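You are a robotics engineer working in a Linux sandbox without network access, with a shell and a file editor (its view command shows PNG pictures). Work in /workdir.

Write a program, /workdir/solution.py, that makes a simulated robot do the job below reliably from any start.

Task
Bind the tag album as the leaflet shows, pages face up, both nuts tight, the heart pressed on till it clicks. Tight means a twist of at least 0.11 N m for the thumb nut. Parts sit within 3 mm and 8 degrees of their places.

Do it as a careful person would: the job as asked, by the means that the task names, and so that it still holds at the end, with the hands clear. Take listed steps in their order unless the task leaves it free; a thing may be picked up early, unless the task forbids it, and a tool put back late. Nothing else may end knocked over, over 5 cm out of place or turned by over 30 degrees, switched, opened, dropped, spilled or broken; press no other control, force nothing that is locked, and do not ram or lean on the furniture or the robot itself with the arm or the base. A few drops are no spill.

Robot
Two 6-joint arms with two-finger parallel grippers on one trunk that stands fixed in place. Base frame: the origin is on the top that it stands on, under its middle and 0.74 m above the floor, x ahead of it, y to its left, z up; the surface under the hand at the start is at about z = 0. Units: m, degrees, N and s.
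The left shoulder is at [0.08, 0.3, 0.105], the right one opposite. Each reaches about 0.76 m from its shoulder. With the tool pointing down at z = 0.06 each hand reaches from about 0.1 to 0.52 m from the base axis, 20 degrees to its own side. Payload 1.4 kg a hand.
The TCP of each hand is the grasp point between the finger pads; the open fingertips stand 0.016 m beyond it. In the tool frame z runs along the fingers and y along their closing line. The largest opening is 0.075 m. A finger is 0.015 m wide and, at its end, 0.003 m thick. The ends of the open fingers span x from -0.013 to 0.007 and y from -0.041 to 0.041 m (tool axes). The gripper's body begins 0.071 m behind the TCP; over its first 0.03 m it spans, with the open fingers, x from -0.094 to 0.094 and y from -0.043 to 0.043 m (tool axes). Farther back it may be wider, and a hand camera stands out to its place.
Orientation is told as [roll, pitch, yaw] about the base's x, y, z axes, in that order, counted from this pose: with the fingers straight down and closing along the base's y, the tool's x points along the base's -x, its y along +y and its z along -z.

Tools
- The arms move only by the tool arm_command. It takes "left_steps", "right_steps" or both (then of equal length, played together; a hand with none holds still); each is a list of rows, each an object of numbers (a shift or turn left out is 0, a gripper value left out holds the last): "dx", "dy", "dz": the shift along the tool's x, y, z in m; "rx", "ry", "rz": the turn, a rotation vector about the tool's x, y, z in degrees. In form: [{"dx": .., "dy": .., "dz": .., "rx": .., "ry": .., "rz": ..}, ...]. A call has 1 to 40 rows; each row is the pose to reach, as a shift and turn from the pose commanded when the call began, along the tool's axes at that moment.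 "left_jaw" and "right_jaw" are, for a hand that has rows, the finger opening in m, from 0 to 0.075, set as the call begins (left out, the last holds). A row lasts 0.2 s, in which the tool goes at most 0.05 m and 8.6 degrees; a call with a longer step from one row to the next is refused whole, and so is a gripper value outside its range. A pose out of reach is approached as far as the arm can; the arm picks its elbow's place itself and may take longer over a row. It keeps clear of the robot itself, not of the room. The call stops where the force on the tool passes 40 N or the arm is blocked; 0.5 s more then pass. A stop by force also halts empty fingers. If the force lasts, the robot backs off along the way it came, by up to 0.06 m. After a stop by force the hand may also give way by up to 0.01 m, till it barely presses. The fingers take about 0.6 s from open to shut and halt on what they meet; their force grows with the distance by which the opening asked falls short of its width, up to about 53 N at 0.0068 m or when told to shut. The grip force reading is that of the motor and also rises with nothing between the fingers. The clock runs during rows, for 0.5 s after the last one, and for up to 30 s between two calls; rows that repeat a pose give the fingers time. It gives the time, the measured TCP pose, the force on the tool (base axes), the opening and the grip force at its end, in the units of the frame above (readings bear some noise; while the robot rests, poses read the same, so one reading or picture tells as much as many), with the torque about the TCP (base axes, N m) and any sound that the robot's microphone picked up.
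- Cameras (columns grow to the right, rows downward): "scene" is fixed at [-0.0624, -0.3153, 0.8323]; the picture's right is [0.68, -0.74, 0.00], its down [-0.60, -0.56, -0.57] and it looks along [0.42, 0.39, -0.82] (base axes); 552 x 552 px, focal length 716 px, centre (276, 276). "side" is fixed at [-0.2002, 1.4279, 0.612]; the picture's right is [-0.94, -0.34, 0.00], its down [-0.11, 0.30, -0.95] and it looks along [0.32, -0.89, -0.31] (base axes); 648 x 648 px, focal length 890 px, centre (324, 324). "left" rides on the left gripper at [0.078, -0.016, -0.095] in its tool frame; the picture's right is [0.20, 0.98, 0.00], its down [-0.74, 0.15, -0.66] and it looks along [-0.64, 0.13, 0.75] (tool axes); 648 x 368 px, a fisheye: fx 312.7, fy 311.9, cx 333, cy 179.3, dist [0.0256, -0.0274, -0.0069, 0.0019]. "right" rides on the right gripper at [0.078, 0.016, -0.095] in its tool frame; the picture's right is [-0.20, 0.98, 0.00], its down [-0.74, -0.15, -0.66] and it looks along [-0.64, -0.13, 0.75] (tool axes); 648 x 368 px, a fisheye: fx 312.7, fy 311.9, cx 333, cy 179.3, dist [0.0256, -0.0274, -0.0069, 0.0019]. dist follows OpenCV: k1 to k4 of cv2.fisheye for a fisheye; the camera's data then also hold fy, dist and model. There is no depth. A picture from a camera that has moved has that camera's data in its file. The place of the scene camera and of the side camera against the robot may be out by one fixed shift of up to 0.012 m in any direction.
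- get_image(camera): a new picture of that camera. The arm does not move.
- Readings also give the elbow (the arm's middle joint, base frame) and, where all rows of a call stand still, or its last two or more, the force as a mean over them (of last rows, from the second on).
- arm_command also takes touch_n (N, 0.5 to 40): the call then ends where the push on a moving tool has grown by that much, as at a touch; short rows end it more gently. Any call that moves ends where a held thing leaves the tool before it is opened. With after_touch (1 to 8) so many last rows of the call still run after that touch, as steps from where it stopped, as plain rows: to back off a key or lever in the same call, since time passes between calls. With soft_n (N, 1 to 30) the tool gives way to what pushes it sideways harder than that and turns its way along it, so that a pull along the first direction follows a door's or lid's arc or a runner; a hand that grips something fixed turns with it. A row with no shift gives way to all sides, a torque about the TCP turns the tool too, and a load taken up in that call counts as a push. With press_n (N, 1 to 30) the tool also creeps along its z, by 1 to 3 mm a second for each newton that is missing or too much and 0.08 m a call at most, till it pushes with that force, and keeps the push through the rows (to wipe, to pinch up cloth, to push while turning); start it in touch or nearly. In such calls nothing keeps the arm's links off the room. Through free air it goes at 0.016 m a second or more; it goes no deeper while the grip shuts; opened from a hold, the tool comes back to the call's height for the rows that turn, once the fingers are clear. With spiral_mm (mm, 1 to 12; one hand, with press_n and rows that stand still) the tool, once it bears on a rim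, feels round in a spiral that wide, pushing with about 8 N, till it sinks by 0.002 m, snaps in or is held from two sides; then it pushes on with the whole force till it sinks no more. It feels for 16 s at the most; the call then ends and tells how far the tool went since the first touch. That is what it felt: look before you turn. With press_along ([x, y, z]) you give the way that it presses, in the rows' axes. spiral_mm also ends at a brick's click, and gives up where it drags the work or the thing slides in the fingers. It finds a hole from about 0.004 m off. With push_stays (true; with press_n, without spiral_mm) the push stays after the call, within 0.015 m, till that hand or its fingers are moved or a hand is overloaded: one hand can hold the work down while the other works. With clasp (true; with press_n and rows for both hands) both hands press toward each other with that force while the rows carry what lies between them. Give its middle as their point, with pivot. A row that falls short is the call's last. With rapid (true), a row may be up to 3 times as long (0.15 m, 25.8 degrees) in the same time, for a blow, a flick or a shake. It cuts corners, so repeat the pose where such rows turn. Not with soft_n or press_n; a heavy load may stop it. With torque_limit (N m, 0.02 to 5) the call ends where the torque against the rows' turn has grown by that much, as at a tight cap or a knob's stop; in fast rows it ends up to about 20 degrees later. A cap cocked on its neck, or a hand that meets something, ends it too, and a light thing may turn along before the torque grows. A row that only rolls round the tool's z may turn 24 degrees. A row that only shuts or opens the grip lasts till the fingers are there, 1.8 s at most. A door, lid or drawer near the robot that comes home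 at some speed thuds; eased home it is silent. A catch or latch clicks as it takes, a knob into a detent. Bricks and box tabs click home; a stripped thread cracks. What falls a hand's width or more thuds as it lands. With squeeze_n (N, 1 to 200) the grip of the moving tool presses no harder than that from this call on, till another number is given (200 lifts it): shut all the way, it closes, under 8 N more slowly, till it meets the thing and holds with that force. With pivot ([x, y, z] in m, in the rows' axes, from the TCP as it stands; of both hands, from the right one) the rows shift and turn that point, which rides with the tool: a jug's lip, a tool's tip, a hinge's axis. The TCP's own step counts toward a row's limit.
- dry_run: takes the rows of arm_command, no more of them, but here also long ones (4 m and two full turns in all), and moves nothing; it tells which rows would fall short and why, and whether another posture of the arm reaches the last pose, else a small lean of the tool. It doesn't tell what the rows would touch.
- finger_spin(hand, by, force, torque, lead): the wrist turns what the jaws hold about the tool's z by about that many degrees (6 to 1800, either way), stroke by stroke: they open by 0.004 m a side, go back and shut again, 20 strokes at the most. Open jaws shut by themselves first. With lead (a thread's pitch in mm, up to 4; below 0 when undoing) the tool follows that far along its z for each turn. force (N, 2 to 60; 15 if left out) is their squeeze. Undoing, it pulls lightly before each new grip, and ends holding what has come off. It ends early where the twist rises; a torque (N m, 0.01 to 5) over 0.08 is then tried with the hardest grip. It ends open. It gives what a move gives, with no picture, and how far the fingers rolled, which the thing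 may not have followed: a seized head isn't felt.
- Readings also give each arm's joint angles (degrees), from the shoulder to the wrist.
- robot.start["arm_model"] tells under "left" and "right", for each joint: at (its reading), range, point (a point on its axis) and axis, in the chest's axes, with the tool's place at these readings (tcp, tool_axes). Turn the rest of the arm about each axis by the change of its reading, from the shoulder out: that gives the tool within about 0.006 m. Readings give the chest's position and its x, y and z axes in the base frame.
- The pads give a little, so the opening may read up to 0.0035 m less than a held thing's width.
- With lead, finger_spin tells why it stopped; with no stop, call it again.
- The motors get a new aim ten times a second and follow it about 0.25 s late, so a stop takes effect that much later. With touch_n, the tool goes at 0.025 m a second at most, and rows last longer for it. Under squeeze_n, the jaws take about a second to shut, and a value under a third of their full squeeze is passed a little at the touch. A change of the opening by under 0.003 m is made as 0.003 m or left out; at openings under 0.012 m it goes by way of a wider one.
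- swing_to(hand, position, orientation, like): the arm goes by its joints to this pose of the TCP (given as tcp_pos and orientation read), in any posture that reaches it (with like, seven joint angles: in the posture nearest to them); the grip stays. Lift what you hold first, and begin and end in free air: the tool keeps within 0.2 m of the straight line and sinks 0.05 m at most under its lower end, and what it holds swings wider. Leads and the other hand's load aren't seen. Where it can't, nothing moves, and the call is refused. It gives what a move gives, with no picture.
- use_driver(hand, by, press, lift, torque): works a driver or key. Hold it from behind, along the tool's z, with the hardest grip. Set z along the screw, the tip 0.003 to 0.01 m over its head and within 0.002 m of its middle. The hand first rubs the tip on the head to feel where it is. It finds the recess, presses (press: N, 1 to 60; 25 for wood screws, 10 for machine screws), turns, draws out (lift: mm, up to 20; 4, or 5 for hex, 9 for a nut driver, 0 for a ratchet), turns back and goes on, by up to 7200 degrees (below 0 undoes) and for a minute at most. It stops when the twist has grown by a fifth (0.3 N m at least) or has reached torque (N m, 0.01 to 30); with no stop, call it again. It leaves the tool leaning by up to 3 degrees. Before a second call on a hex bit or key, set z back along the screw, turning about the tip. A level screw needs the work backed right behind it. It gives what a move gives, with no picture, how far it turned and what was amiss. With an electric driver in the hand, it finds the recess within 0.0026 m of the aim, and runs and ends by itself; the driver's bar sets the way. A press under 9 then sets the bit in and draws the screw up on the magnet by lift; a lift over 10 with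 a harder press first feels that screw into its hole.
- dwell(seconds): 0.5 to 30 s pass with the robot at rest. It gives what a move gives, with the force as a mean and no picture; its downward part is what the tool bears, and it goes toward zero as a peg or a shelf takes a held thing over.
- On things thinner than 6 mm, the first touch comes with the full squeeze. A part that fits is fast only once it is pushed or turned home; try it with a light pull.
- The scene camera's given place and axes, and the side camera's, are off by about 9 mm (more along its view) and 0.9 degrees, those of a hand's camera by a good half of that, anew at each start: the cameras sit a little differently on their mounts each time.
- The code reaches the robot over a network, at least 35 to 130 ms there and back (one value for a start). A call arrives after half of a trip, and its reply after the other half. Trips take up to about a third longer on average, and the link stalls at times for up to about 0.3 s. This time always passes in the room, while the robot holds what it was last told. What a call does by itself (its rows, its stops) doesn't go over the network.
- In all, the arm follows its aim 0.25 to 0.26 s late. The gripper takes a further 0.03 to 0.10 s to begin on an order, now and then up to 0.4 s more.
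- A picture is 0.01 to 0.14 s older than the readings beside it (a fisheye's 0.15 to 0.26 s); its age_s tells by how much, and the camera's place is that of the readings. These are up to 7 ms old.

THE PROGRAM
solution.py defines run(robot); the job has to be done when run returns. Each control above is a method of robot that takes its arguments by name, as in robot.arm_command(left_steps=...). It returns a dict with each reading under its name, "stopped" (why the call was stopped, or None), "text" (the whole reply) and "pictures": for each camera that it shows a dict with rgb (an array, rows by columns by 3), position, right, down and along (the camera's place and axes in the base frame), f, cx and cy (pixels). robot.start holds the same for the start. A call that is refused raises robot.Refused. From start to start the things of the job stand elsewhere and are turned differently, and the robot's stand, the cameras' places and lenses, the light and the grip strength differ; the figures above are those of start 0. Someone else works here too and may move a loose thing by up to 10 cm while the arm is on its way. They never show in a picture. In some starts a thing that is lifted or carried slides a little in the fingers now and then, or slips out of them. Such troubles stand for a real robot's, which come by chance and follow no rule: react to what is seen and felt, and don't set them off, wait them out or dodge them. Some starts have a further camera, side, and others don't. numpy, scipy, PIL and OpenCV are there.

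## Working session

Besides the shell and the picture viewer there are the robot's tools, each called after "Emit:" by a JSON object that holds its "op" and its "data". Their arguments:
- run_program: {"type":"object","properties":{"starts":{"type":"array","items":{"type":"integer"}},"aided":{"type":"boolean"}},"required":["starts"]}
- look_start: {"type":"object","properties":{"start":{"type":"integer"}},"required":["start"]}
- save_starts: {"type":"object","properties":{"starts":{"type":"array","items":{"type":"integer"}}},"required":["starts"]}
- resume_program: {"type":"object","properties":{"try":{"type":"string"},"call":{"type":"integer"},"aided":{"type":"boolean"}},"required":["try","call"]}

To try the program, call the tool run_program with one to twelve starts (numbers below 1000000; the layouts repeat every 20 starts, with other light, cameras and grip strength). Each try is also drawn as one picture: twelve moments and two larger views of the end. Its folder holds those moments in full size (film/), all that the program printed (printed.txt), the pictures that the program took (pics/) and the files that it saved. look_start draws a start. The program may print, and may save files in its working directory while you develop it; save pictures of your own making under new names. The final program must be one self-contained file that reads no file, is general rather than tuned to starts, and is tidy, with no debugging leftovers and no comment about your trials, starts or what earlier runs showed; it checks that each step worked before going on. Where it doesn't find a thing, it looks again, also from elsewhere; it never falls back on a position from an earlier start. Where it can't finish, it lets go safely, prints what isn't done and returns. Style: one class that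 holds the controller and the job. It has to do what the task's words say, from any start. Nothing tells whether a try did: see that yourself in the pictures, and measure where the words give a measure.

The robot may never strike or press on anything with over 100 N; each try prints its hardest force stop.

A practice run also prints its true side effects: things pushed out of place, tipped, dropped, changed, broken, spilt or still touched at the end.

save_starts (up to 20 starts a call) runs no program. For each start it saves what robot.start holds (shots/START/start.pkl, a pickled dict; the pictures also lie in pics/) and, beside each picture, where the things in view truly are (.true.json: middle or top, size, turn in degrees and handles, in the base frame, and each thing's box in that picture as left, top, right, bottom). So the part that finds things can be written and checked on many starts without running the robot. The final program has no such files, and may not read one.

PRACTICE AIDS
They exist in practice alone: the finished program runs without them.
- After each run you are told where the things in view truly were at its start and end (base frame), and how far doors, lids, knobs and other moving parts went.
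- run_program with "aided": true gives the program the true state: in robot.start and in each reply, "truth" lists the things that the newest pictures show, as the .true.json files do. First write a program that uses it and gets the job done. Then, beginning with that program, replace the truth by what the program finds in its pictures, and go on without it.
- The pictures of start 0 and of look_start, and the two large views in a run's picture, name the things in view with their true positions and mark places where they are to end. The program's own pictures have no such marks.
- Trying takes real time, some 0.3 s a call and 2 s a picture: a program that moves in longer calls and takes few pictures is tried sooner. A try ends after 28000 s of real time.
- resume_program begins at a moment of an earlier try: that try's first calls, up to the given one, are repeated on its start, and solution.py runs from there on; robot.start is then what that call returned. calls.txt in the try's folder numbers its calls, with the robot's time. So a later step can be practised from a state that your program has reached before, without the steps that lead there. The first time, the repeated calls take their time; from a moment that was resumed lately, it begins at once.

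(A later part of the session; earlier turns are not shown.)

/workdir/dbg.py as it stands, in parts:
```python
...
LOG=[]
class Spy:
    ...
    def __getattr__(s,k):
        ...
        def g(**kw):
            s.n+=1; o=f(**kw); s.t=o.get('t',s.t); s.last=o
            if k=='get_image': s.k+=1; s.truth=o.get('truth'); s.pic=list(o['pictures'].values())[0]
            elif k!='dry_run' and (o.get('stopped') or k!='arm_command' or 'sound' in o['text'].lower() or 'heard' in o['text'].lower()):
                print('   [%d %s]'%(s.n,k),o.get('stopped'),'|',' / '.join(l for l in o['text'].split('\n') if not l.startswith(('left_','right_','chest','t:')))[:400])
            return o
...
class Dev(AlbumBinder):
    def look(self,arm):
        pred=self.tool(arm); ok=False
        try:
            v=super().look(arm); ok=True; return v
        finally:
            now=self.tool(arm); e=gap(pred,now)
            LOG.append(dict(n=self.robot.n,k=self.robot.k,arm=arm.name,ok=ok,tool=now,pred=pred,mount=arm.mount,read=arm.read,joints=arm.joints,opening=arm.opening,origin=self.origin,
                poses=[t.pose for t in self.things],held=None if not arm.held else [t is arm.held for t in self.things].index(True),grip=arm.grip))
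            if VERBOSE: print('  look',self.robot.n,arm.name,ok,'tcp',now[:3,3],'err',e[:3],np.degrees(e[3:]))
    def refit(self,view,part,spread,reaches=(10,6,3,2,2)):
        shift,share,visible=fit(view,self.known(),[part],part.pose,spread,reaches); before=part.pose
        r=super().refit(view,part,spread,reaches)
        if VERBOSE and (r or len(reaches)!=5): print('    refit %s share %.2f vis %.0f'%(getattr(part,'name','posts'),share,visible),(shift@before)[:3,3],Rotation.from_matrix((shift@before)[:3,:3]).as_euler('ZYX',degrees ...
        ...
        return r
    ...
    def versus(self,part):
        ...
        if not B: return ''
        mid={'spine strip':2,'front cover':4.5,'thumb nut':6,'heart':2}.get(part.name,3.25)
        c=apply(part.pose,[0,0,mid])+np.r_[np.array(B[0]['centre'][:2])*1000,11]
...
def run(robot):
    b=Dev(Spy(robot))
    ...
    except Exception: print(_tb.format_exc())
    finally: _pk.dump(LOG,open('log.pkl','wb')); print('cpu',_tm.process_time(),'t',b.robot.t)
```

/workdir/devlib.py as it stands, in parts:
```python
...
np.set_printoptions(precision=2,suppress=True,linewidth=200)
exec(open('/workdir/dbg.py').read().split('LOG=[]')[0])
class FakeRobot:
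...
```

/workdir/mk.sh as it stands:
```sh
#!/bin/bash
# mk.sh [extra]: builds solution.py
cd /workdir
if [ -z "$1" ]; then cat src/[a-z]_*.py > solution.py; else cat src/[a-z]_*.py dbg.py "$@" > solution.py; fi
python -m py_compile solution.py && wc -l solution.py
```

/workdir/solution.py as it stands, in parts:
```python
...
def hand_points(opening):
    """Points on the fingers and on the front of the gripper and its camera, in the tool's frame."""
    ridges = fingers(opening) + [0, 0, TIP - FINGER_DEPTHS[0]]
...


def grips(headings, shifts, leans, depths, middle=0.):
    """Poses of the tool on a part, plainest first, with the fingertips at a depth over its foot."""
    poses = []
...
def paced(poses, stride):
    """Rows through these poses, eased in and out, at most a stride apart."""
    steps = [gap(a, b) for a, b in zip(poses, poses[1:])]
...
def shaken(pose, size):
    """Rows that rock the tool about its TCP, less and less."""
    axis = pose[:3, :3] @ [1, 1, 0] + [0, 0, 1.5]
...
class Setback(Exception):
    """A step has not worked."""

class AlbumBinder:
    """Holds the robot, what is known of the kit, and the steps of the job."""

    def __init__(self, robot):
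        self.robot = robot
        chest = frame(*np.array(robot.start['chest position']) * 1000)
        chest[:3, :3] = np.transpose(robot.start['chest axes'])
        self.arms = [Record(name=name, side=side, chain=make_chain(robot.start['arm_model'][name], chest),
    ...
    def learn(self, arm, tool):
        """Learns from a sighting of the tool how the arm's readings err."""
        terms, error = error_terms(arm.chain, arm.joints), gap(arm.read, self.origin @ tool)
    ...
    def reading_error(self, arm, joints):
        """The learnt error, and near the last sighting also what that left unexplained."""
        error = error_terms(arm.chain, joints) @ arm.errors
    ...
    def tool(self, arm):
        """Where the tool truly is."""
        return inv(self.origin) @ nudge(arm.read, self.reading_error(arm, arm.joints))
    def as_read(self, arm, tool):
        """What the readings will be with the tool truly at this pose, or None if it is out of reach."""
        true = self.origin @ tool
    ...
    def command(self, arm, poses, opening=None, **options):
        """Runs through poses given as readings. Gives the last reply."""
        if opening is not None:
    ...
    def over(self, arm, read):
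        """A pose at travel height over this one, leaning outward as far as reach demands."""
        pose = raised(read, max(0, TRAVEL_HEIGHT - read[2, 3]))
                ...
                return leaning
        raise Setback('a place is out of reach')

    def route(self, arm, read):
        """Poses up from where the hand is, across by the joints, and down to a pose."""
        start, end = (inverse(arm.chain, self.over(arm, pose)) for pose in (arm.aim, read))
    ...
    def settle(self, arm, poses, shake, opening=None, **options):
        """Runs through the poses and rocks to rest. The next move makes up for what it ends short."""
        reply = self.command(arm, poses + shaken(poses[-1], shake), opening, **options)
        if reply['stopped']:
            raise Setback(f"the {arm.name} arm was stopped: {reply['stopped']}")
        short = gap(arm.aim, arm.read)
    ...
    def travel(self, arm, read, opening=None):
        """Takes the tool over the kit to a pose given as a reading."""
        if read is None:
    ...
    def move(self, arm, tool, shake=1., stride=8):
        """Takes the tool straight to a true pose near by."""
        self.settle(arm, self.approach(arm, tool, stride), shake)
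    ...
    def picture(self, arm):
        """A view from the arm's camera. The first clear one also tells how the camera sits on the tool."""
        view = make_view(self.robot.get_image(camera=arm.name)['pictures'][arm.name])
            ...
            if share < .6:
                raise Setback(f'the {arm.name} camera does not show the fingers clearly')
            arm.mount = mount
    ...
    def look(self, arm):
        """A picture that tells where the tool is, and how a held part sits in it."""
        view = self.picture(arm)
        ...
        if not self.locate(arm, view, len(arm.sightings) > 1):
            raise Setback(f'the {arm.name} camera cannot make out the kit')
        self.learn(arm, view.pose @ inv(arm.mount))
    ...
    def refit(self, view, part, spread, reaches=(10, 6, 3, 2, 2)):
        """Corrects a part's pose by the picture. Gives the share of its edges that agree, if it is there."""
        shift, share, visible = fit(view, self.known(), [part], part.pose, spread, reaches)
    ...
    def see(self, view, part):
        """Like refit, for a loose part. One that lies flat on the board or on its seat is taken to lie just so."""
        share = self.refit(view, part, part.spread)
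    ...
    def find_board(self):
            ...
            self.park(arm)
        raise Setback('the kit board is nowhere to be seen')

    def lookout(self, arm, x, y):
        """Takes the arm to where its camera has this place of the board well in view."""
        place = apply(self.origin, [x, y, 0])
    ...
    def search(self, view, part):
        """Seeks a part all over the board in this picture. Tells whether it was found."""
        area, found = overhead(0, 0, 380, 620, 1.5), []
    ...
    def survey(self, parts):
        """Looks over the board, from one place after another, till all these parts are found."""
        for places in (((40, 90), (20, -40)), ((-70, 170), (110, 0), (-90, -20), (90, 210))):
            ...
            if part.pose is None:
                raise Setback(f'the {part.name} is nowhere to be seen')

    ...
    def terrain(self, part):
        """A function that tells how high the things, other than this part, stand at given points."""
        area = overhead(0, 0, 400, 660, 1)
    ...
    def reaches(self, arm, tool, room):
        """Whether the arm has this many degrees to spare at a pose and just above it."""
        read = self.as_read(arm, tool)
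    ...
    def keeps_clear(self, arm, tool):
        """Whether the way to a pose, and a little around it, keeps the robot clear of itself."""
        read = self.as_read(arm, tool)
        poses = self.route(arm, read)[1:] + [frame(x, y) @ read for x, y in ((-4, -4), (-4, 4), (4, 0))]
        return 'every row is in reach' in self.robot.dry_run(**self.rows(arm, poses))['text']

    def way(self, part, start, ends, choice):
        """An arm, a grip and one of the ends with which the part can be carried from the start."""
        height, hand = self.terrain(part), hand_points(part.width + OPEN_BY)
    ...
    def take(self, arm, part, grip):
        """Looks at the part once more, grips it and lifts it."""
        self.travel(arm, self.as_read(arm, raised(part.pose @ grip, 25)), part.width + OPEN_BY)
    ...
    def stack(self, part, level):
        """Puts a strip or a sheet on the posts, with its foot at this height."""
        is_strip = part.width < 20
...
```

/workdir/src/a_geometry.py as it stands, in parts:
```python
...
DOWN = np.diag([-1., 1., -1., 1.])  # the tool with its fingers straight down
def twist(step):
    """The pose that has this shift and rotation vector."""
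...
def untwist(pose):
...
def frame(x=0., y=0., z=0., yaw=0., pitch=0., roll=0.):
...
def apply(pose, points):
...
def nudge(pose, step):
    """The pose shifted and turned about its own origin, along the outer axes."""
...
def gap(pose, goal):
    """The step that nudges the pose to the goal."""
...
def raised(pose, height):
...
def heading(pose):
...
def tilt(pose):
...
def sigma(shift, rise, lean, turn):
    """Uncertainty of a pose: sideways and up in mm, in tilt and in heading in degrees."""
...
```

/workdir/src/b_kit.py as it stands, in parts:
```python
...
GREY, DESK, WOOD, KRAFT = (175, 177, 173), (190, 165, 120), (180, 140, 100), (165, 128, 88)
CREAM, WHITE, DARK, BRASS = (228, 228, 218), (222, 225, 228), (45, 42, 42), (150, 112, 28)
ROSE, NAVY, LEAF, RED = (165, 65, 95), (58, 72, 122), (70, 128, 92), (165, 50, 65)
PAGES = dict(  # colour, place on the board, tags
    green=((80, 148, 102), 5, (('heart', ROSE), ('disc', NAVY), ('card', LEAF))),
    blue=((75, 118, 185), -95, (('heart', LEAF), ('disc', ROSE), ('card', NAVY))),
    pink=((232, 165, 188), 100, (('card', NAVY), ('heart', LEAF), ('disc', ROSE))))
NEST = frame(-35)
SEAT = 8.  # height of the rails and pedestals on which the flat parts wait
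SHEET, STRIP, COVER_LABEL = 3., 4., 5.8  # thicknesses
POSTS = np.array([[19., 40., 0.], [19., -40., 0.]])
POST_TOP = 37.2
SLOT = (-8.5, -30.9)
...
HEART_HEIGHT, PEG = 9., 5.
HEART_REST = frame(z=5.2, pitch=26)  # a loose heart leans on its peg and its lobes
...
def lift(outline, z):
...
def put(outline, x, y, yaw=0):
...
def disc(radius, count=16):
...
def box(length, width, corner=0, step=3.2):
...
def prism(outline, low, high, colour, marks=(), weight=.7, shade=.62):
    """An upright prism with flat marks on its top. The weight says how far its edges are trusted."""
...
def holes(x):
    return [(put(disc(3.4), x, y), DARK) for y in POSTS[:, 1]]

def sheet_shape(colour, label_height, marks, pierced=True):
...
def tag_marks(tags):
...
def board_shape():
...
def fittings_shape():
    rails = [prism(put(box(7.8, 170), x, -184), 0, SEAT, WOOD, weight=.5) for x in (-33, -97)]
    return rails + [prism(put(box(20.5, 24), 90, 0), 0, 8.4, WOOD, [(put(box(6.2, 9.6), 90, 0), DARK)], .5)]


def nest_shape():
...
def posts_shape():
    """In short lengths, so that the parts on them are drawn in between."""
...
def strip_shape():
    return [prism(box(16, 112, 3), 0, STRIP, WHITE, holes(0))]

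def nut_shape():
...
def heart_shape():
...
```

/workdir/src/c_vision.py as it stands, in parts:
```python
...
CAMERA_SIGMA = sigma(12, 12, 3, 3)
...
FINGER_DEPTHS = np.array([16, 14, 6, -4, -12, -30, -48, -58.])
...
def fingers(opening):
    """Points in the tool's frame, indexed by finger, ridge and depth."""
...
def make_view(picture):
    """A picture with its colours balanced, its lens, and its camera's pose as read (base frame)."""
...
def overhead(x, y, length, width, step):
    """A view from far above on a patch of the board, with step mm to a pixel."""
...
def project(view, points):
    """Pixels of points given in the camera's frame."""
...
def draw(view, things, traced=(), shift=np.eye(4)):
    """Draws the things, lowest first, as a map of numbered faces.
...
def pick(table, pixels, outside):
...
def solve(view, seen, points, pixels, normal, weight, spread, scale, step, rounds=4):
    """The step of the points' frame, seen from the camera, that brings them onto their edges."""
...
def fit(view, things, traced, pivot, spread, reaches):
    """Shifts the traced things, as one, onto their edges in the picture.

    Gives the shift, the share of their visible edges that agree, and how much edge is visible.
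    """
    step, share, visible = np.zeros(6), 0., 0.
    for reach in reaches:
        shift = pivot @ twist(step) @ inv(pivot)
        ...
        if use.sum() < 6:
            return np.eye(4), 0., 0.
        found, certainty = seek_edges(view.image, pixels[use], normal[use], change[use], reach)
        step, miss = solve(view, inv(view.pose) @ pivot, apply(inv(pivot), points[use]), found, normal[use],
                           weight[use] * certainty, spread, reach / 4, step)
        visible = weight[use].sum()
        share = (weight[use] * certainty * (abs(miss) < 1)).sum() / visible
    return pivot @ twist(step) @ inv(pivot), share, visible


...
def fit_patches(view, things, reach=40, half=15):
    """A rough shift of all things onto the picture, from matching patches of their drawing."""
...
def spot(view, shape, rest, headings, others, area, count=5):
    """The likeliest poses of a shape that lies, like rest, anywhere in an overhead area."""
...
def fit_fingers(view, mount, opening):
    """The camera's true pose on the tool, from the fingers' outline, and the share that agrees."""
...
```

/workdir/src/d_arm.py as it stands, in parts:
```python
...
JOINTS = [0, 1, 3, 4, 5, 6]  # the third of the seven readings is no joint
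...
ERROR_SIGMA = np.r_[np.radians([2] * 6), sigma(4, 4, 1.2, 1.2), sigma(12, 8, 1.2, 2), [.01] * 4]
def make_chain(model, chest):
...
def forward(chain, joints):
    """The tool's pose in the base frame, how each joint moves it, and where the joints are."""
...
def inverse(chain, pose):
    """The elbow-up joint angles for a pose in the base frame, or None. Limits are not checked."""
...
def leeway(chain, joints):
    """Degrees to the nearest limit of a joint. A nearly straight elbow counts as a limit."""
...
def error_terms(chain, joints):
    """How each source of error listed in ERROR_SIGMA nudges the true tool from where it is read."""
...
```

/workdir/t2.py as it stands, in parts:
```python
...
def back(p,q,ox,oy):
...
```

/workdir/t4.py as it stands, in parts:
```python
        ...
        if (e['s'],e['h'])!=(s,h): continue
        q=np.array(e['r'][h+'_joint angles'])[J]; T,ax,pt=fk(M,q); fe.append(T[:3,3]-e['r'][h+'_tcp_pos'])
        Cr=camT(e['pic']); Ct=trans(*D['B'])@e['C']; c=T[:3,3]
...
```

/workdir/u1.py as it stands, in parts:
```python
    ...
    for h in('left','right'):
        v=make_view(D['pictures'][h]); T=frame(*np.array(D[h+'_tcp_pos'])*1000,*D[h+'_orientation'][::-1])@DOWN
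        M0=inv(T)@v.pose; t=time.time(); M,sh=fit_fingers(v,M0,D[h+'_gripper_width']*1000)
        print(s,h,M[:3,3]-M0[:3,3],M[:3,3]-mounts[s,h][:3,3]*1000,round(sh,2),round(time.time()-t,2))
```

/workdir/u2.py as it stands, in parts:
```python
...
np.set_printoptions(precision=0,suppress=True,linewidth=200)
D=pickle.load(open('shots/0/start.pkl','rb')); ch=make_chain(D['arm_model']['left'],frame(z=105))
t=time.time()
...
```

View /workdir/v/a.png

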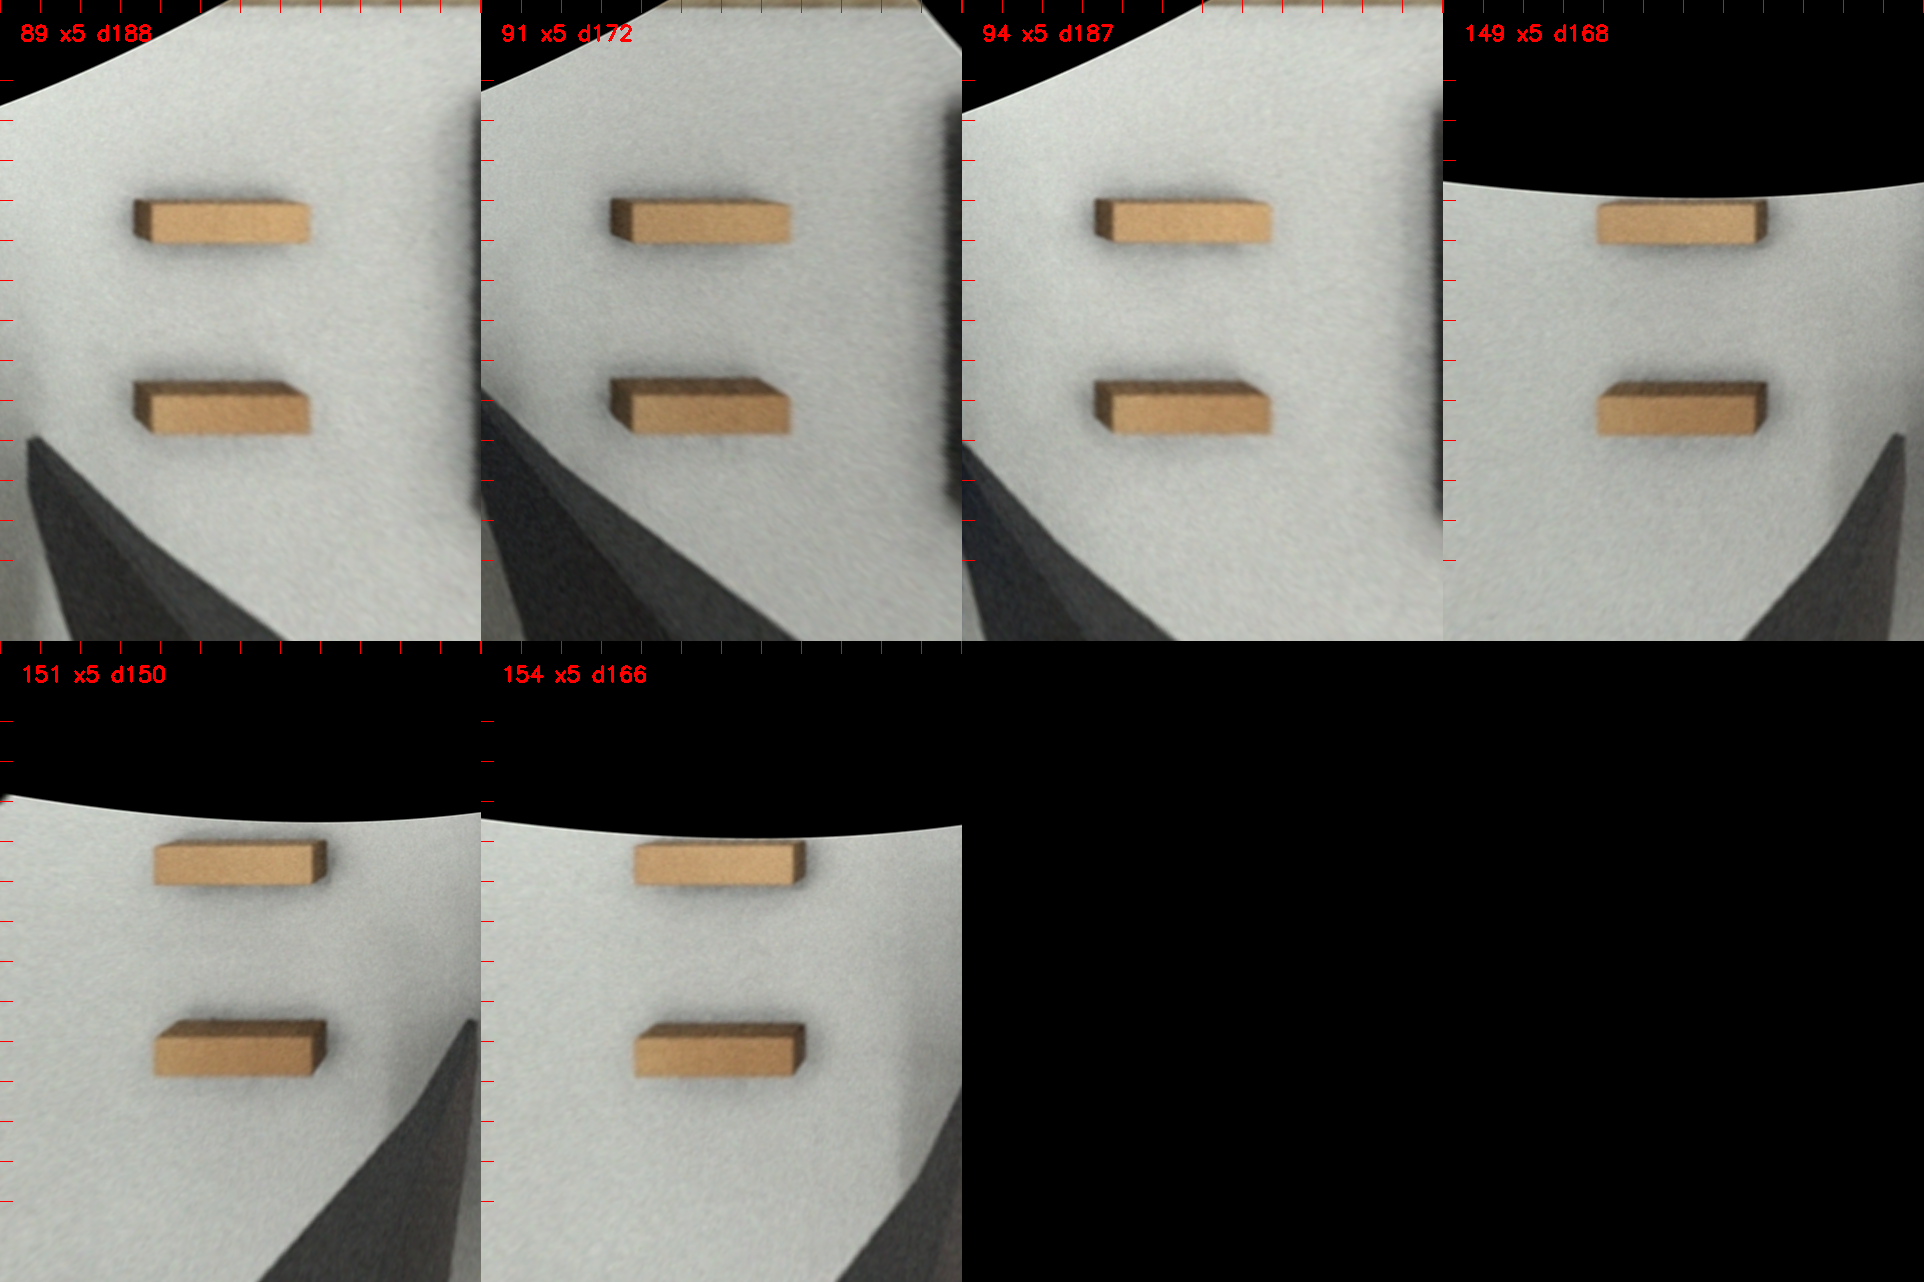

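```bash
cd /workdir; cp -r src src_v1; python - <<'E'
import re
def sub(f,a,b,n=1):
    s=open(f).read(); assert s.count(a)>=1,(f,a); open(f,'w').write(s.replace(a,b) if n==0 else s.replace(a,b,n))
k='src/b_kit.py'
sub(k,"disc(3.4)","disc(3.5)")
sub(k,"box(16, 112, 3)","box(16.15, 112, 3)")
sub(k,'''PAGES = dict(  # colour, place on the board, tags
    green=((80, 148, 102), 5, (('heart', ROSE), ('disc', NAVY), ('card', LEAF))),
    blue=((75, 118, 185), -95, (('heart', LEAF), ('disc', ROSE), ('card', NAVY))),
    pink=((232, 165, 188), 100, (('card', NAVY), ('heart', LEAF), ('disc', ROSE))))
NEST = frame(-35)
SEAT = 8.  # height of the rails and pedestals on which the flat parts wait
''','''PAGES = dict(  # colour and tags, in the leaflet's order
    green=((80, 148, 102), (('heart', ROSE), ('disc', NAVY), ('card', LEAF))),
    blue=((75, 118, 185), (('heart', LEAF), ('disc', ROSE), ('card', NAVY))),
    pink=((232, 165, 188), (('card', NAVY), ('heart', LEAF), ('disc', ROSE))))
NEST = frame(-35)
SEAT = 8.  # height of the rails and bars on which the flat parts wait
STRIP_SEATS = [frame(-65, -115 - 46 * k, SEAT, 90) for k in range(4)]
SHEET_SEATS = [frame(x, y, SEAT) for x, y in ((5, 200), (-95, 200), (100, 200), (95, -195))]
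''')
sub(k,'''    rails = [prism(put(box(7.8, 170), x, -184), 0, SEAT, WOOD, weight=.5) for x in (-33, -97)]
    return rails + [prism(put(box(20.5, 24), 90, 0), 0, 8.4, WOOD, [(put(box(6.2, 9.6), 90, 0), DARK)], .5)]
''','''    rails = [put(box(7.8, 170), x, -184) for x in (-33, -97)]
    bars = [put(box(39.3, 10), seat[0, 3] - 2, seat[1, 3] + y) for seat, y in product(SHEET_SEATS, (24, -24))]
    socket = prism(put(box(20.5, 24), 90, 0), 0, 8.4, WOOD, [(put(box(6.2, 9.6), 90, 0), DARK)], .5)
    return [prism(outline, 0, SEAT, WOOD, weight=.5) for outline in rails + bars] + [socket]
''')
v='src/c_vision.py'
sub(v,'''    Gives the shift, the share of their visible edges that agree, and how much edge is visible.
    """
    step, share, visible = np.zeros(6), 0., 0.
''','''    Gives the shift and, for each of them, how much of its edges agrees and how much is visible.
    """
    step = np.zeros(6)
''')
sub(v,'''            return np.eye(4), 0., 0.
''','''            return np.eye(4), np.zeros(len(traced)), np.zeros(len(traced))
''')
sub(v,'''        visible = weight[use].sum()
        share = (weight[use] * certainty * (abs(miss) < 1)).sum() / visible
    return pivot @ twist(step) @ inv(pivot), share, visible
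''','''    owned = np.array([[drawing.owners[int(number)] is thing for number in face[use, 0]] for thing in traced])
    return pivot @ twist(step) @ inv(pivot), owned @ (weight[use] * certainty * (abs(miss) < 1)), owned @ weight[use]
''')
E
cat > src/e_job.py <<'E'

# ------------------------------------------------------------------- the job

TIP = 17.  # how far the fingertips stand beyond the TCP
TRAVEL_HEIGHT = 100.  # of the TCP in the base frame: fingers and load pass over the posts
OPEN_BY = 16.  # how much wider than a part the fingers open to take it
SQUEEZE = 15  # N
SHAKE = (.9, -.8, .7, -.6, .5, -.42, .34, -.26, .18, -.1, 0, 0, 0)  # degrees; lets the joints' friction go
TRIES = 6  # for each step


def hand_points(opening):
    """Points on the fingers and on the front of the gripper and its camera, in the tool's frame."""
    ridges = fingers(opening) + [0, 0, TIP - FINGER_DEPTHS[0]]
    shares = np.linspace(0, 1, 5)[:, None, None, None, None]
    rings = ridges + shares * (np.roll(ridges, 1, 1) - ridges)
    skin = rings[..., :-1, :] + shares[..., None] * np.diff(rings, axis=3)
    body = list(product(np.linspace(-96, 110, 12), np.linspace(-46, 46, 5), [-70]))
    return np.vstack([skin.reshape(-1, 3), body])


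def grips(headings, shifts, leans, depths, middle=0.):
    """Poses of the tool on a part, plainest first, with the fingertips at a depth over its foot."""
    poses = []
    for depth, lean, shift, yaw in sorted(product(depths, leans, shifts, headings),
                                          key=lambda g: 20 * g[0] + abs(g[1]) + abs(g[2]) / 2):
        turned = frame(0, 0, 0, yaw, lean) @ DOWN
        tips = apply(turned, hand_points(0))
        pad = apply(turned, [0, 0, TIP - 3])
        poses.append(frame(middle - pad[0], shift - pad[1], depth - tips[:, 2].min()) @ turned)
    return poses


def paced(poses, stride):
    """Rows through these poses, eased in and out, at most a stride apart."""
    steps = [gap(a, b) for a, b in zip(poses, poses[1:])]
    marks = np.cumsum([0] + [max(norm(s[:3]) / stride, np.degrees(norm(s[3:])) / 7.5, 1e-3) for s in steps])
    count = int(np.ceil(marks[-1] * np.pi / 2))
    places = np.interp(marks[-1] * (1 - np.cos(np.arange(1, count) * np.pi / count)) / 2, marks, range(len(poses)))
    return [nudge(poses[int(place)], steps[int(place)] * (place % 1)) for place in places] + poses[-1:]


def shaken(pose, size):
    """Rows that rock the tool about its TCP, less and less."""
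    axis = pose[:3, :3] @ [1, 1, 0] + [0, 0, 1.5]
    return [nudge(pose, np.r_[0, 0, 0, axis * np.radians(angle * size)]) for angle in SHAKE]


def misfit(part, goal):
    """How far the part's holes or its peg lie beside those of the goal, and how far above them."""
    miss = apply(part.pose, part.marks) - apply(goal, part.marks)
    return norm(miss[:, :2], axis=1).max(), miss[abs(miss[:, 2]).argmax(), 2]


class Setback(Exception):
    """A step has not worked."""


class AlbumBinder:
    """Holds the robot, what is known of the kit, and the steps of the job."""

    def __init__(self, robot):
        self.robot = robot
        chest = frame(*np.array(robot.start['chest position']) * 1000)
        chest[:3, :3] = np.transpose(robot.start['chest axes'])
        self.arms = [Record(name=name, side=side, chain=make_chain(robot.start['arm_model'][name], chest),
                            mount=None, held=None, grip=None, parked=False,
                            sightings=[], errors=np.zeros(len(ERROR_SIGMA)))
                     for name, side in (('left', 1), ('right', -1))]
        self.take_readings(robot.start)
        for arm in self.arms:
            arm.aim = arm.read
        self.origin = None  # the board's pose in the base frame

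        self.board = Record(shape=board_shape(), pose=np.eye(4))
        self.nest = Record(shape=nest_shape(), pose=NEST)
        self.fixed = [self.board, self.nest, Record(shape=fittings_shape(), pose=np.eye(4))]
        self.back = Record(shape=sheet_shape(KRAFT, 3.5, tag_marks(PAGES['green'][1]), False), pose=NEST)
        self.posts = Record(shape=posts_shape(), pose=NEST)

        # For each kind of part: how it rests, how far its pose may be out, its grips, and places to lay it by.
        leans, turn = (0, -12, 12, -24, 24), range(-180, 180, 10)
        places = [frame(x, y) for x, y in product((45, 15, 75), (-85, 85, -115, 115))]
        strip = dict(name='spine strip', shape=strip_shape(), width=16, marks=POSTS * [0, 1, 0], rest=np.eye(4),
                     headings=range(-90, 90, 5), spread=sigma(4, 2, 2, 5),
                     grips=grips((90, -90), (0, 14, -14), leans, [.7]),
                     stands=[seat @ frame(yaw=yaw) for seat, yaw in product(STRIP_SEATS, (0, 180))])
        sheet = dict(width=56, marks=POSTS, rest=np.eye(4), headings=turn, spread=sigma(4, 2, 2, 5),
                     grips=grips((90, -90), (0, 20, -20, 38, -38), leans, (-2, .7)),
                     stands=[seat @ frame(yaw=yaw) for yaw, seat in product((0, 90, -90, 180), SHEET_SEATS)])
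        nut = dict(name='thumb nut', shape=nut_shape(), width=20, marks=np.zeros((1, 3)), rest=np.eye(4),
                   headings=[0], spread=sigma(4, .4, 1, .01), grips=grips(range(-180, 180, 30), [0], (0, -12, -24), [7]),
                   stands=[place @ frame(yaw=yaw) for place, yaw in product(places, (0, 90, -90))])
        self.strips = [Record(pose=seat, **strip) for seat in STRIP_SEATS]
        self.sheets = [Record(name=name + ' page', shape=sheet_shape(colour, 3.5, tag_marks(tags)), pose=seat, **sheet)
                       for (name, (colour, tags)), seat in zip(PAGES.items(), SHEET_SEATS)]
        self.cover = Record(name='front cover', pose=SHEET_SEATS[-1], **sheet,
                            shape=sheet_shape(KRAFT, COVER_LABEL, [(put(box(5.7, 9.2), *SLOT), DARK)]))
        self.sheets.append(self.cover)
        self.nuts = [Record(pose=None, **nut) for _ in POSTS]
        self.heart = Record(name='heart', shape=heart_shape(), pose=None, width=28, rest=HEART_REST, headings=turn,
                            marks=np.array([[0, 3.5, -PEG], [0, -3.5, -PEG]]), spread=sigma(4, .5, 2, 12),
                            grips=grips((0, 180), [0], range(-39, 40, 13), [2], 5),
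                            stands=[place @ frame(yaw=yaw) @ HEART_REST
                                    for place, yaw in product(places, (0, 45, -45, 90, -90))])
        self.things = [*self.fixed, self.back, self.posts, *self.strips, *self.sheets, *self.nuts, self.heart]

    # ---- where the hands are

    def take_readings(self, reply):
        for arm in self.arms:
            roll, pitch, yaw = reply[arm.name + '_orientation']
            arm.read = frame(*np.array(reply[arm.name + '_tcp_pos']) * 1000, yaw, pitch, roll) @ DOWN
            arm.joints = np.radians(reply[arm.name + '_joint angles'])[JOINTS]
            arm.opening = reply[arm.name + '_gripper_width'] * 1000

    def learn(self, arm, tool):
        """Learns from a sighting of the tool how the arm's readings err."""
        terms, error = error_terms(arm.chain, arm.joints), gap(arm.read, self.origin @ tool)
        arm.sightings.append(Record(joints=arm.joints, terms=terms, error=error))
        noise = sigma(.7, .5, .15, .2)
        slopes = np.vstack([seen.terms / noise[:, None] for seen in arm.sightings])
        errors = np.concatenate([seen.error / noise for seen in arm.sightings])
        arm.errors = np.linalg.solve(slopes.T @ slopes + np.diag(ERROR_SIGMA ** -2), slopes.T @ errors)

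    def reading_error(self, arm, joints):
        """The learnt error, and near the last sighting also what that left unexplained."""
        error = error_terms(arm.chain, joints) @ arm.errors
        for last in arm.sightings[-1:]:
            nearness = np.exp(-norm(np.degrees(joints - last.joints) / 40) ** 2)
            error += nearness * (last.error - last.terms @ arm.errors)
        return error

    def tool(self, arm):
        """Where the tool truly is."""
        return inv(self.origin) @ nudge(arm.read, self.reading_error(arm, arm.joints))

    def as_read(self, arm, tool):
        """What the readings will be with the tool truly at this pose, or None if it is out of reach."""
        true = self.origin @ tool
        read = nudge(true, -self.reading_error(arm, arm.joints))
        for _ in range(2):
            joints = inverse(arm.chain, read)
            if joints is None:
                return None
            read = nudge(true, -self.reading_error(arm, joints))
        return read

    # ---- moving

    @staticmethod
    def rows(arm, poses):
        steps = [untwist(inv(arm.aim) @ pose) * np.repeat([.001, 180 / np.pi], 3) for pose in poses]
        return {arm.name + '_steps': [dict(zip(('dx', 'dy', 'dz', 'rx', 'ry', 'rz'), s.tolist())) for s in steps]}

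    def command(self, arm, poses, opening=None, **options):
        """Runs through poses given as readings. Gives the last reply."""
        if opening is not None:
            options[arm.name + '_jaw'] = min(opening, 75) / 1000
        arm.parked = False
        for first in range(0, len(poses), 40):
            some = poses[first:first + 40]
            reply = self.robot.arm_command(**self.rows(arm, some), **options)
            self.take_readings(reply)
            if reply['stopped'] or 'press_n' in options:
                arm.aim = arm.read
                break
            arm.aim = some[-1]
        return reply

    def over(self, arm, read):
        """A pose at travel height over this one, leaning outward as far as reach demands."""
        pose = raised(read, max(0, TRAVEL_HEIGHT - read[2, 3]))
        outward = (read[:3, 3] - arm.chain.points[0]) * [1, 1, 0]
        axis = np.cross(outward, [0, 0, 1]) / norm(outward)
        for lean in range(0, 40, 4):
            leaning = nudge(pose, np.r_[0, 0, 0, axis * np.radians(lean)])
            if leeway(arm.chain, inverse(arm.chain, leaning)) > 2:
                return leaning
        raise Setback('a place is out of reach')

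    def route(self, arm, read):
        """Poses up from where the hand is, across by the joints, and down to a pose."""
        start, end = (inverse(arm.chain, self.over(arm, pose)) for pose in (arm.aim, read))
        across = [forward(arm.chain, joints)[0] for joints in np.linspace(start, end, 10)]
        return [arm.aim, *(raised(pose, max(0, TRAVEL_HEIGHT - pose[2, 3])) for pose in across), read]

    def settle(self, arm, poses, shake, opening=None, **options):
        """Runs through the poses and rocks to rest. The next move makes up for what it ends short."""
        reply = self.command(arm, poses + shaken(poses[-1], shake), opening, **options)
        if reply['stopped']:
            raise Setback(f"the {arm.name} arm was stopped: {reply['stopped']}")
        short = gap(arm.aim, arm.read)
        arm.aim = nudge(arm.aim, short * (1 if norm(short[:3]) > 2.5 else .5))

    def travel(self, arm, read, opening=None):
        """Takes the tool over the kit to a pose given as a reading."""
        if read is None:
            raise Setback('a place is out of reach')
        self.settle(arm, paced(self.route(arm, read), 36), .8, opening)

    def approach(self, arm, tool, stride):
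        read = self.as_read(arm, tool)
        if read is None:
            raise Setback('a place is out of reach')
        return paced([arm.aim, read], stride)

    def move(self, arm, tool, shake=1., stride=8):
        """Takes the tool straight to a true pose near by."""
        self.settle(arm, self.approach(arm, tool, stride), shake)

    def push(self, arm, force, rows, **options):
        """Presses straight down with this force, through rows given as readings."""
        down = -self.tool(arm)[2, :3]
        return self.command(arm, rows, press_n=force, press_along=down.tolist(), **options)

    def park(self, arm):
        if not arm.parked:
            self.travel(arm, frame(270, 390 * arm.side, 165, 15 * arm.side, -12) @ DOWN)
            arm.parked = True

    def clear_for(self, arm):
        for other in self.arms:
            if other is not arm:
                self.park(other)

    # ---- seeing

    def known(self, *without):
        return [t for t in self.things if t.pose is not None and not any(t is other for other in without)]

    def picture(self, arm):
        """A view from the arm's camera. The first clear one also tells how the camera sits on the tool."""
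        view = make_view(self.robot.get_image(camera=arm.name)['pictures'][arm.name])
        if arm.mount is None:
            mount, share = fit_fingers(view, inv(arm.read) @ view.pose, arm.opening)
            if share < .6:
                raise Setback(f'the {arm.name} camera does not show the fingers clearly')
            arm.mount = mount
        return view

    def locate(self, arm, view, near, unsure=None):
        """Corrects the view's pose by the things at rest, of which one may have been moved. Tells if it worked."""
        def settle_on(pose):
            view.pose = pose
            if arm.held:
                arm.held.pose = pose @ inv(arm.mount) @ inv(arm.grip)

        resting, expected, fixed = self.known(arm.held, unsure), view.pose, len(self.fixed)
        for rough in (False, True) if near else (True,):
            settle_on(expected)
            if rough:
                settle_on(inv(fit_patches(view, resting)) @ expected)
            spread = CAMERA_SIGMA if rough else sigma(3, 3, .6, .6)
            shift, agree, visible = fit(view, self.known(), resting, view.pose, spread, (7, 4, 2.5, 2))
            trusted = np.arange(len(resting)) != fixed + np.argmax(visible[fixed:] - 1.8 * agree[fixed:])
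            if (agree[trusted].sum() > max(17, .55 * visible[trusted].sum())
                    and agree[:fixed].sum() > .4 * visible[:fixed].sum() - 4):
                settle_on(inv(shift) @ view.pose)
                return True
        settle_on(expected)
        return False

    def look(self, arm, unsure=None):
        """A picture that tells where the tool is, and how a held part sits in it."""
        view = self.picture(arm)
        view.pose = self.tool(arm) @ arm.mount
        if arm.held and arm.opening < arm.held.width - 6:
            raise Setback(f'the {arm.held.name} is not in the fingers')
        if not self.locate(arm, view, len(arm.sightings) > 1, unsure):
            raise Setback(f'the {arm.name} camera cannot make out the kit')
        self.learn(arm, view.pose @ inv(arm.mount))
        if arm.held:
            if not self.follow(view, arm.held):
                raise Setback(f'the {arm.held.name} has shifted in the fingers')
            arm.grip = inv(arm.held.pose) @ view.pose @ inv(arm.mount)
        return view

    def refit(self, view, part, spread, reaches=(10, 6, 3, 2, 2)):
        """Corrects a part's pose by the picture. Gives the share of its edges that agree, if it is there."""
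        shift, (agree,), (visible,) = fit(view, self.known(), [part], part.pose, spread, reaches)
        if agree < .55 * visible or visible < 8:
            return 0
        part.pose = shift @ part.pose
        return agree / visible

    def follow(self, view, part):
        """Like refit, for a part that may have slid or tipped."""
        return (self.refit(view, part, sigma(1.5, 1.5, 3, 2), (5, 3, 2, 2))
                or self.refit(view, part, sigma(5, 5, 10, 5), (20, 14, 10, 6, 3, 2, 2)))

    def see(self, view, part):
        """Like refit, for a loose part. One that lies flat on the board or on its seat is taken to lie just so."""
        share = self.refit(view, part, part.spread)
        for level in (0, SEAT):
            if share and tilt(part.pose) < 2.5 and abs(part.pose[2, 3] - level) < 1.6:
                part.pose = frame(*part.pose[:2, 3], level, heading(part.pose))
                self.refit(view, part, sigma(2, .02, .02, 2), (4, 2))
        return share

    def find_board(self):
        album = self.nest.shape + self.back.shape
        for (x, y, yaw), arm in product(((300, 250, -70), (260, 130, -40), (360, 330, -50)), self.arms):
            self.travel(arm, frame(x, y * arm.side, 150, yaw * arm.side, -6) @ DOWN, 75)
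            try:
                view = self.picture(arm)
            except Setback:
                continue
            camera = view.pose = arm.read @ arm.mount
            for pose in spot(view, album, frame(z=11), range(-40, 41, 8), [], overhead(350, 0, 600, 900, 2.5)):
                view.pose = NEST @ inv(pose) @ camera
                if self.locate(arm, view, False):
                    yaw = heading(camera @ inv(view.pose))
                    x, y, _ = camera[:3, 3] - apply(frame(yaw=yaw), view.pose[:3, 3])
                    self.origin = frame(x, y, 11, yaw)
                    self.learn(arm, view.pose @ inv(arm.mount))
                    return
            self.park(arm)
        raise Setback('the kit board is nowhere to be seen')

    def lookout(self, arm, x, y):
        """Takes the arm to where its camera has this place of the board well in view."""
        place = apply(self.origin, [x, y, 0])
        toward = place - arm.chain.points[0]
        yaw = np.degrees(np.arctan2(toward[1], toward[0]))
        radius = np.clip(norm(toward[:2]) - 30, 190, 370)
        stand = arm.chain.points[0] + apply(frame(yaw=yaw), [radius, 0, 0])
        self.clear_for(arm)
        self.travel(arm, self.over(arm, frame(max(stand[0], 200), stand[1], 135, yaw) @ DOWN), 75)
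        return self.look(arm)

    def search(self, view, part):
        """Seeks a part all over the board in this picture. Tells whether it was found."""
        area, found = overhead(0, 0, 380, 620, 1.5), []
        for pose in spot(view, part.shape, part.rest, part.headings, self.known(part, self.board), area):
            part.pose = pose
            found.append((self.see(view, part), part.pose))
        share, pose = max(found, key=lambda one: one[0], default=(0, None))
        part.pose = pose if share else None
        return share > 0

    def survey(self, parts):
        """Looks over the board, from one place after another, till all these parts are found."""
        for places in (((40, 90), (20, -40)), ((-70, 170), (110, 0), (-90, -20), (90, 210))):
            for arm, (x, y) in product(self.arms, places):
                if all(part.pose is not None for part in parts) and len(arm.sightings) > 1:
                    continue
                try:
                    view = self.lookout(arm, x, y * arm.side)
                except Setback:
                    continue
                for part in parts:
                    if part.pose is None:
                        self.search(view, part)
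        for part in parts:
            if part.pose is None:
                raise Setback(f'the {part.name} is nowhere to be seen')

    # ---- planning

    def terrain(self, part):
        """A function that tells how high the things, other than this part, stand at given points."""
        area = overhead(0, 0, 400, 660, 1)
        drawing = draw(area, self.known(part))
        heights = cv2.dilate(drawing.heights[drawing.faces], np.ones((3, 3)))

        def height(points):
            leaflet = (points[:, 0] - 160) * 1.4
            beside = np.where(abs(points[:, 1]) > 305, 95, -11)
            kit = pick(heights, project(area, apply(inv(area.pose), points)), -11)
            return np.max([kit, leaflet, beside], 0)
        return height

    def free_stands(self, part):
        """Those of its stands where nothing else is in the part's way."""
        height = self.terrain(part)
        low, high = part.shape[-1].outline.min(0), part.shape[0].outline.max(0)
        extent = np.maximum(-low, high) + 12
        patch = lift(np.array(list(product(*(np.arange(-half, half, 4) for half in extent)))), 0)
        return [stand for stand in part.stands
                if height(apply(stand, patch)).max() < (stand @ inv(part.rest))[2, 3] + .5]

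    def reaches(self, arm, tool, room):
        """Whether the arm has this many degrees to spare at a pose and just above it."""
        read = self.as_read(arm, tool)
        return read is not None and all(leeway(arm.chain, inverse(arm.chain, raised(read, up))) > room for up in (0, 25))

    def keeps_clear(self, arm, tool):
        """Whether the way to a pose, and a little around it, keeps the robot clear of itself."""
        read = self.as_read(arm, tool)
        self.clear_for(arm)
        poses = self.route(arm, read)[1:] + [frame(x, y) @ read for x, y in ((-4, -4), (-4, 4), (4, 0))]
        return 'every row is in reach' in self.robot.dry_run(**self.rows(arm, poses))['text']

    def way(self, part, start, ends, choice, opening):
        """An arm, a grip and one of the ends with which the part can be carried from the start."""
        height, hand = self.terrain(part), hand_points(opening)
        for room, grip in product((12, 4), choice):
            points = apply(start @ grip, hand)
            if (points[:, 2] - height(points)).min() < .3:
                continue
            for arm in self.arms:
                if not self.reaches(arm, start @ grip, room):
                    continue
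                for end in ends:
                    if (self.reaches(arm, end @ grip, room)
                            and self.keeps_clear(arm, start @ grip) and self.keeps_clear(arm, end @ grip)):
                        return arm, grip, end
        return None

    # ---- handling

    def take(self, arm, part, grip):
        """Looks at the part once more, grips it and lifts it."""
        self.travel(arm, self.as_read(arm, raised(part.pose @ grip, 25)), part.width + OPEN_BY)
        for _ in range(5):
            if not self.see(self.look(arm), part):
                part.pose = None
                raise Setback(f'the {part.name} is no longer where it was')
            miss = untwist(inv(self.tool(arm)) @ part.pose @ grip)
            if norm(miss[:2]) < 1.2 and abs(miss[2]) < .7:
                break
            self.move(arm, part.pose @ grip, .8)
        self.command(arm, [arm.aim] * 6, 0, squeeze_n=SQUEEZE)
        arm.held, arm.grip = part, inv(part.pose) @ self.tool(arm)
        self.move(arm, raised(self.tool(arm), 22))
        self.look(arm)

    def release(self, arm):
        """Opens the fingers a little, lifts them clear and looks at the part. Tells whether it was seen."""
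        part, arm.held = arm.held, None
        part.pose = self.tool(arm) @ inv(arm.grip)
        self.command(arm, [arm.aim] * 4, part.width + 12)
        self.move(arm, raised(self.tool(arm), 35), .5, 12)
        if not self.follow(self.look(arm, part), part):
            part.pose = None
            raise Setback(f'the {part.name} is not where it was put')

    def lay_by(self, arm, stand):
        """Puts the held part down on a stand."""
        lowest = apply(stand @ arm.grip, hand_points(arm.held.width + 12))[:, 2].min()
        down = raised(stand @ arm.grip, max(.5, 1 - lowest))
        self.travel(arm, self.as_read(arm, raised(down, 15)))
        self.command(arm, self.approach(arm, down, 4) + [self.as_read(arm, down)] * 2, touch_n=6)
        self.release(arm)

    def fetch(self, part, ends, choice):
        """Takes the part with a grip that suits one of the ends, by way of a stand if need be."""
        opening = part.width + OPEN_BY
        way = self.way(part, part.pose, ends, choice, opening)
        if way is None:
            for stand in self.free_stands(part):
                detour = self.way(part, stand, ends, choice, opening) and self.way(part, part.pose, [stand], part.grips, opening)
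                if detour:
                    self.take(detour[0], part, detour[1])
                    self.lay_by(detour[0], stand)
                    way = self.way(part, part.pose, ends, choice, opening)
                    break
        if way is None:
            raise Setback(f'the {part.name} is out of reach')
        arm, grip, goal = way
        self.take(arm, part, grip)
        return arm, goal

    def bring(self, arm, goal):
        """Carries the held part to a little above the goal, and looks."""
        self.travel(arm, self.as_read(arm, raised(goal, 10) @ arm.grip))
        self.look(arm)

    def align(self, arm, goal, within=.6):
        """Brings the held part to the goal, in free air."""
        for attempt in range(8):
            self.move(arm, goal @ arm.grip)
            self.look(arm)
            beside, above = misfit(arm.held, goal)
            if beside < within + .06 * attempt and abs(above) < 1.3:
                return
        raise Setback(f'the {arm.held.name} does not come to rest over its place')

    def thread(self, arm, goal):
        """Brings the held part over both posts and onto their ends."""
        hover = raised(goal, POST_TOP + 2.5 - goal[2, 3])
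        self.bring(arm, hover)
        for _ in range(4):
            self.align(arm, hover)
            self.move(arm, raised(hover, -8) @ arm.grip, .6, 2)
            self.look(arm)
            if misfit(arm.held, hover)[1] < -5:
                return
            self.move(arm, raised(self.tool(arm), 10), .5)
        raise Setback(f'the {arm.held.name} does not go over the posts')

    def lower(self, arm, goal, floor):
        """Slides the held part down the posts, till it lies or the fingertips near the floor."""
        part = arm.held
        for _ in range(5):
            tips = apply(goal @ arm.grip, hand_points(part.width))[:, 2].min()
            low = raised(goal, max(0, floor + .8 - tips))
            self.move(arm, low @ arm.grip, .6, 4)
            self.look(arm)
            above = misfit(part, low)[1]
            if above < 2:
                return
            self.move(arm, raised(low, min(above + 2, POST_TOP - 4 - low[2, 3])) @ arm.grip, .6)
            self.look(arm)
        raise Setback(f'the {part.name} catches on the posts')

    def press(self, part, goal, touches, force):
        """Presses on a part that is almost home with the shut fingers. Gives the reply."""
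        way = self.way(part, goal, [goal], touches, 0)
        if way is None:
            raise Setback(f'the {part.name} is out of reach')
        arm, touch, _ = way
        over = raised(goal @ touch, misfit(part, goal)[1] + 3)
        self.travel(arm, self.as_read(arm, raised(over, 15)), 0)
        self.look(arm, part)
        self.move(arm, over)
        reply = self.push(arm, force, shaken(arm.aim, .5) * 2)
        self.move(arm, raised(over, 15), .5)
        self.settle(arm, [arm.aim], .3, 45)
        if not self.follow(self.look(arm, part), part):
            part.pose = None
            raise Setback(f'the {part.name} is not where it was put')
        return reply

    # ---- the steps

    def stack(self, part, level):
        """Puts a strip or a sheet on the posts, with its foot at this height."""
        is_strip = part.width < 20
        places = [frame(POSTS[0, 0], 0, level, yaw) for yaw in (0, 180)] if is_strip else [frame(z=level)]
        ends = [self.posts.pose @ place for place in places]
        goal = min(ends, key=lambda end: misfit(part, end)[0])
        if misfit(part, goal)[0] > 3 or part.pose[2, 3] > POST_TOP - 1:
            arm, goal = self.fetch(part, ends, part.grips)
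            self.thread(arm, goal)
            self.lower(arm, goal, level + 3.5 if is_strip else level - STRIP)
            self.release(arm)
        if misfit(part, goal)[1] > 2:
            spine = part.marks[0, 0]
            self.press(part, goal, grips((0, 45, -45), [0], (0, -12), [part.shape[0].high], spine), 4)
        beside, above = misfit(part, goal)
        if beside > 2.5 or abs(above) > 2:
            raise Setback(f'the {part.name} does not lie flat on the stack')
        part.pose = frame(*part.pose[:2, 3], level, heading(part.pose)) if not is_strip else goal

    def recover(self):
        """Frees the hands after a setback."""
        for arm in self.arms:
            part = arm.held
            if part and arm.opening > part.width - 6:
                stands = [stand for stand in self.free_stands(part) if self.reaches(arm, stand @ arm.grip, 3)]
                self.lay_by(arm, stands[0])
            elif part:
                arm.held = part.pose = None

    def persist(self, step, part, *details):
        """Tries a step till it has worked."""
        for attempt in range(TRIES):
            try:
                self.recover()
                if part.pose is None:
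                    self.survey([part])
                return step(part, *details)
            except Setback as setback:
                print(f'Setback: {setback}.')
        raise Setback(f'the {part.name} could not be put in its place')
E
python - <<'E'
s=open('/workdir/dbg.py').read()
s=s.replace("def look(self,arm):","def look(self,arm,unsure=None):").replace("super().look(arm)","super().look(arm,unsure)")
s=s.replace("shift,share,visible=fit(view,self.known(),[part],part.pose,spread,reaches); before=part.pose","shift,(agree,),(visible,)=fit(view,self.known(),[part],part.pose,spread,reaches); share=agree/max(visible,1e-9); before=part.pose")
s=s.replace("s.n+=1; o=f(**kw); s.t=o.get('t',s.t); s.last=o","s.n+=1; o=f(**kw); s.t=o.get('t',s.t); s.last=o; CALLS.append((s.n,k,kw,{a:b for a,b in o.items() if a not in('pictures',)}))")
s=s.replace("LOG=[]\n","LOG=[]\nCALLS=[]\n").replace("_pk.dump(LOG,open('log.pkl','wb'));","_pk.dump(LOG,open('log.pkl','wb')); _pk.dump(CALLS,open('calls.pkl','wb')); _pk.dump({k:v for k,v in b.__dict__.items() if k!='robot'},open('state.pkl','wb'));")
open('/workdir/dbg.py','w').write(s)
E
cat > ex2.py <<'E'
def main(b):
    b.find_board(); b.survey([*b.nuts,b.heart])
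    for k in range(4):
        b.persist(b.stack,b.strips[k],3+7*k); b.persist(b.stack,b.sheets[k],7+7*k)
    for a in b.arms: b.park(a)
E
./mk.sh ex2.py
```

```text
1203 solution.py
```

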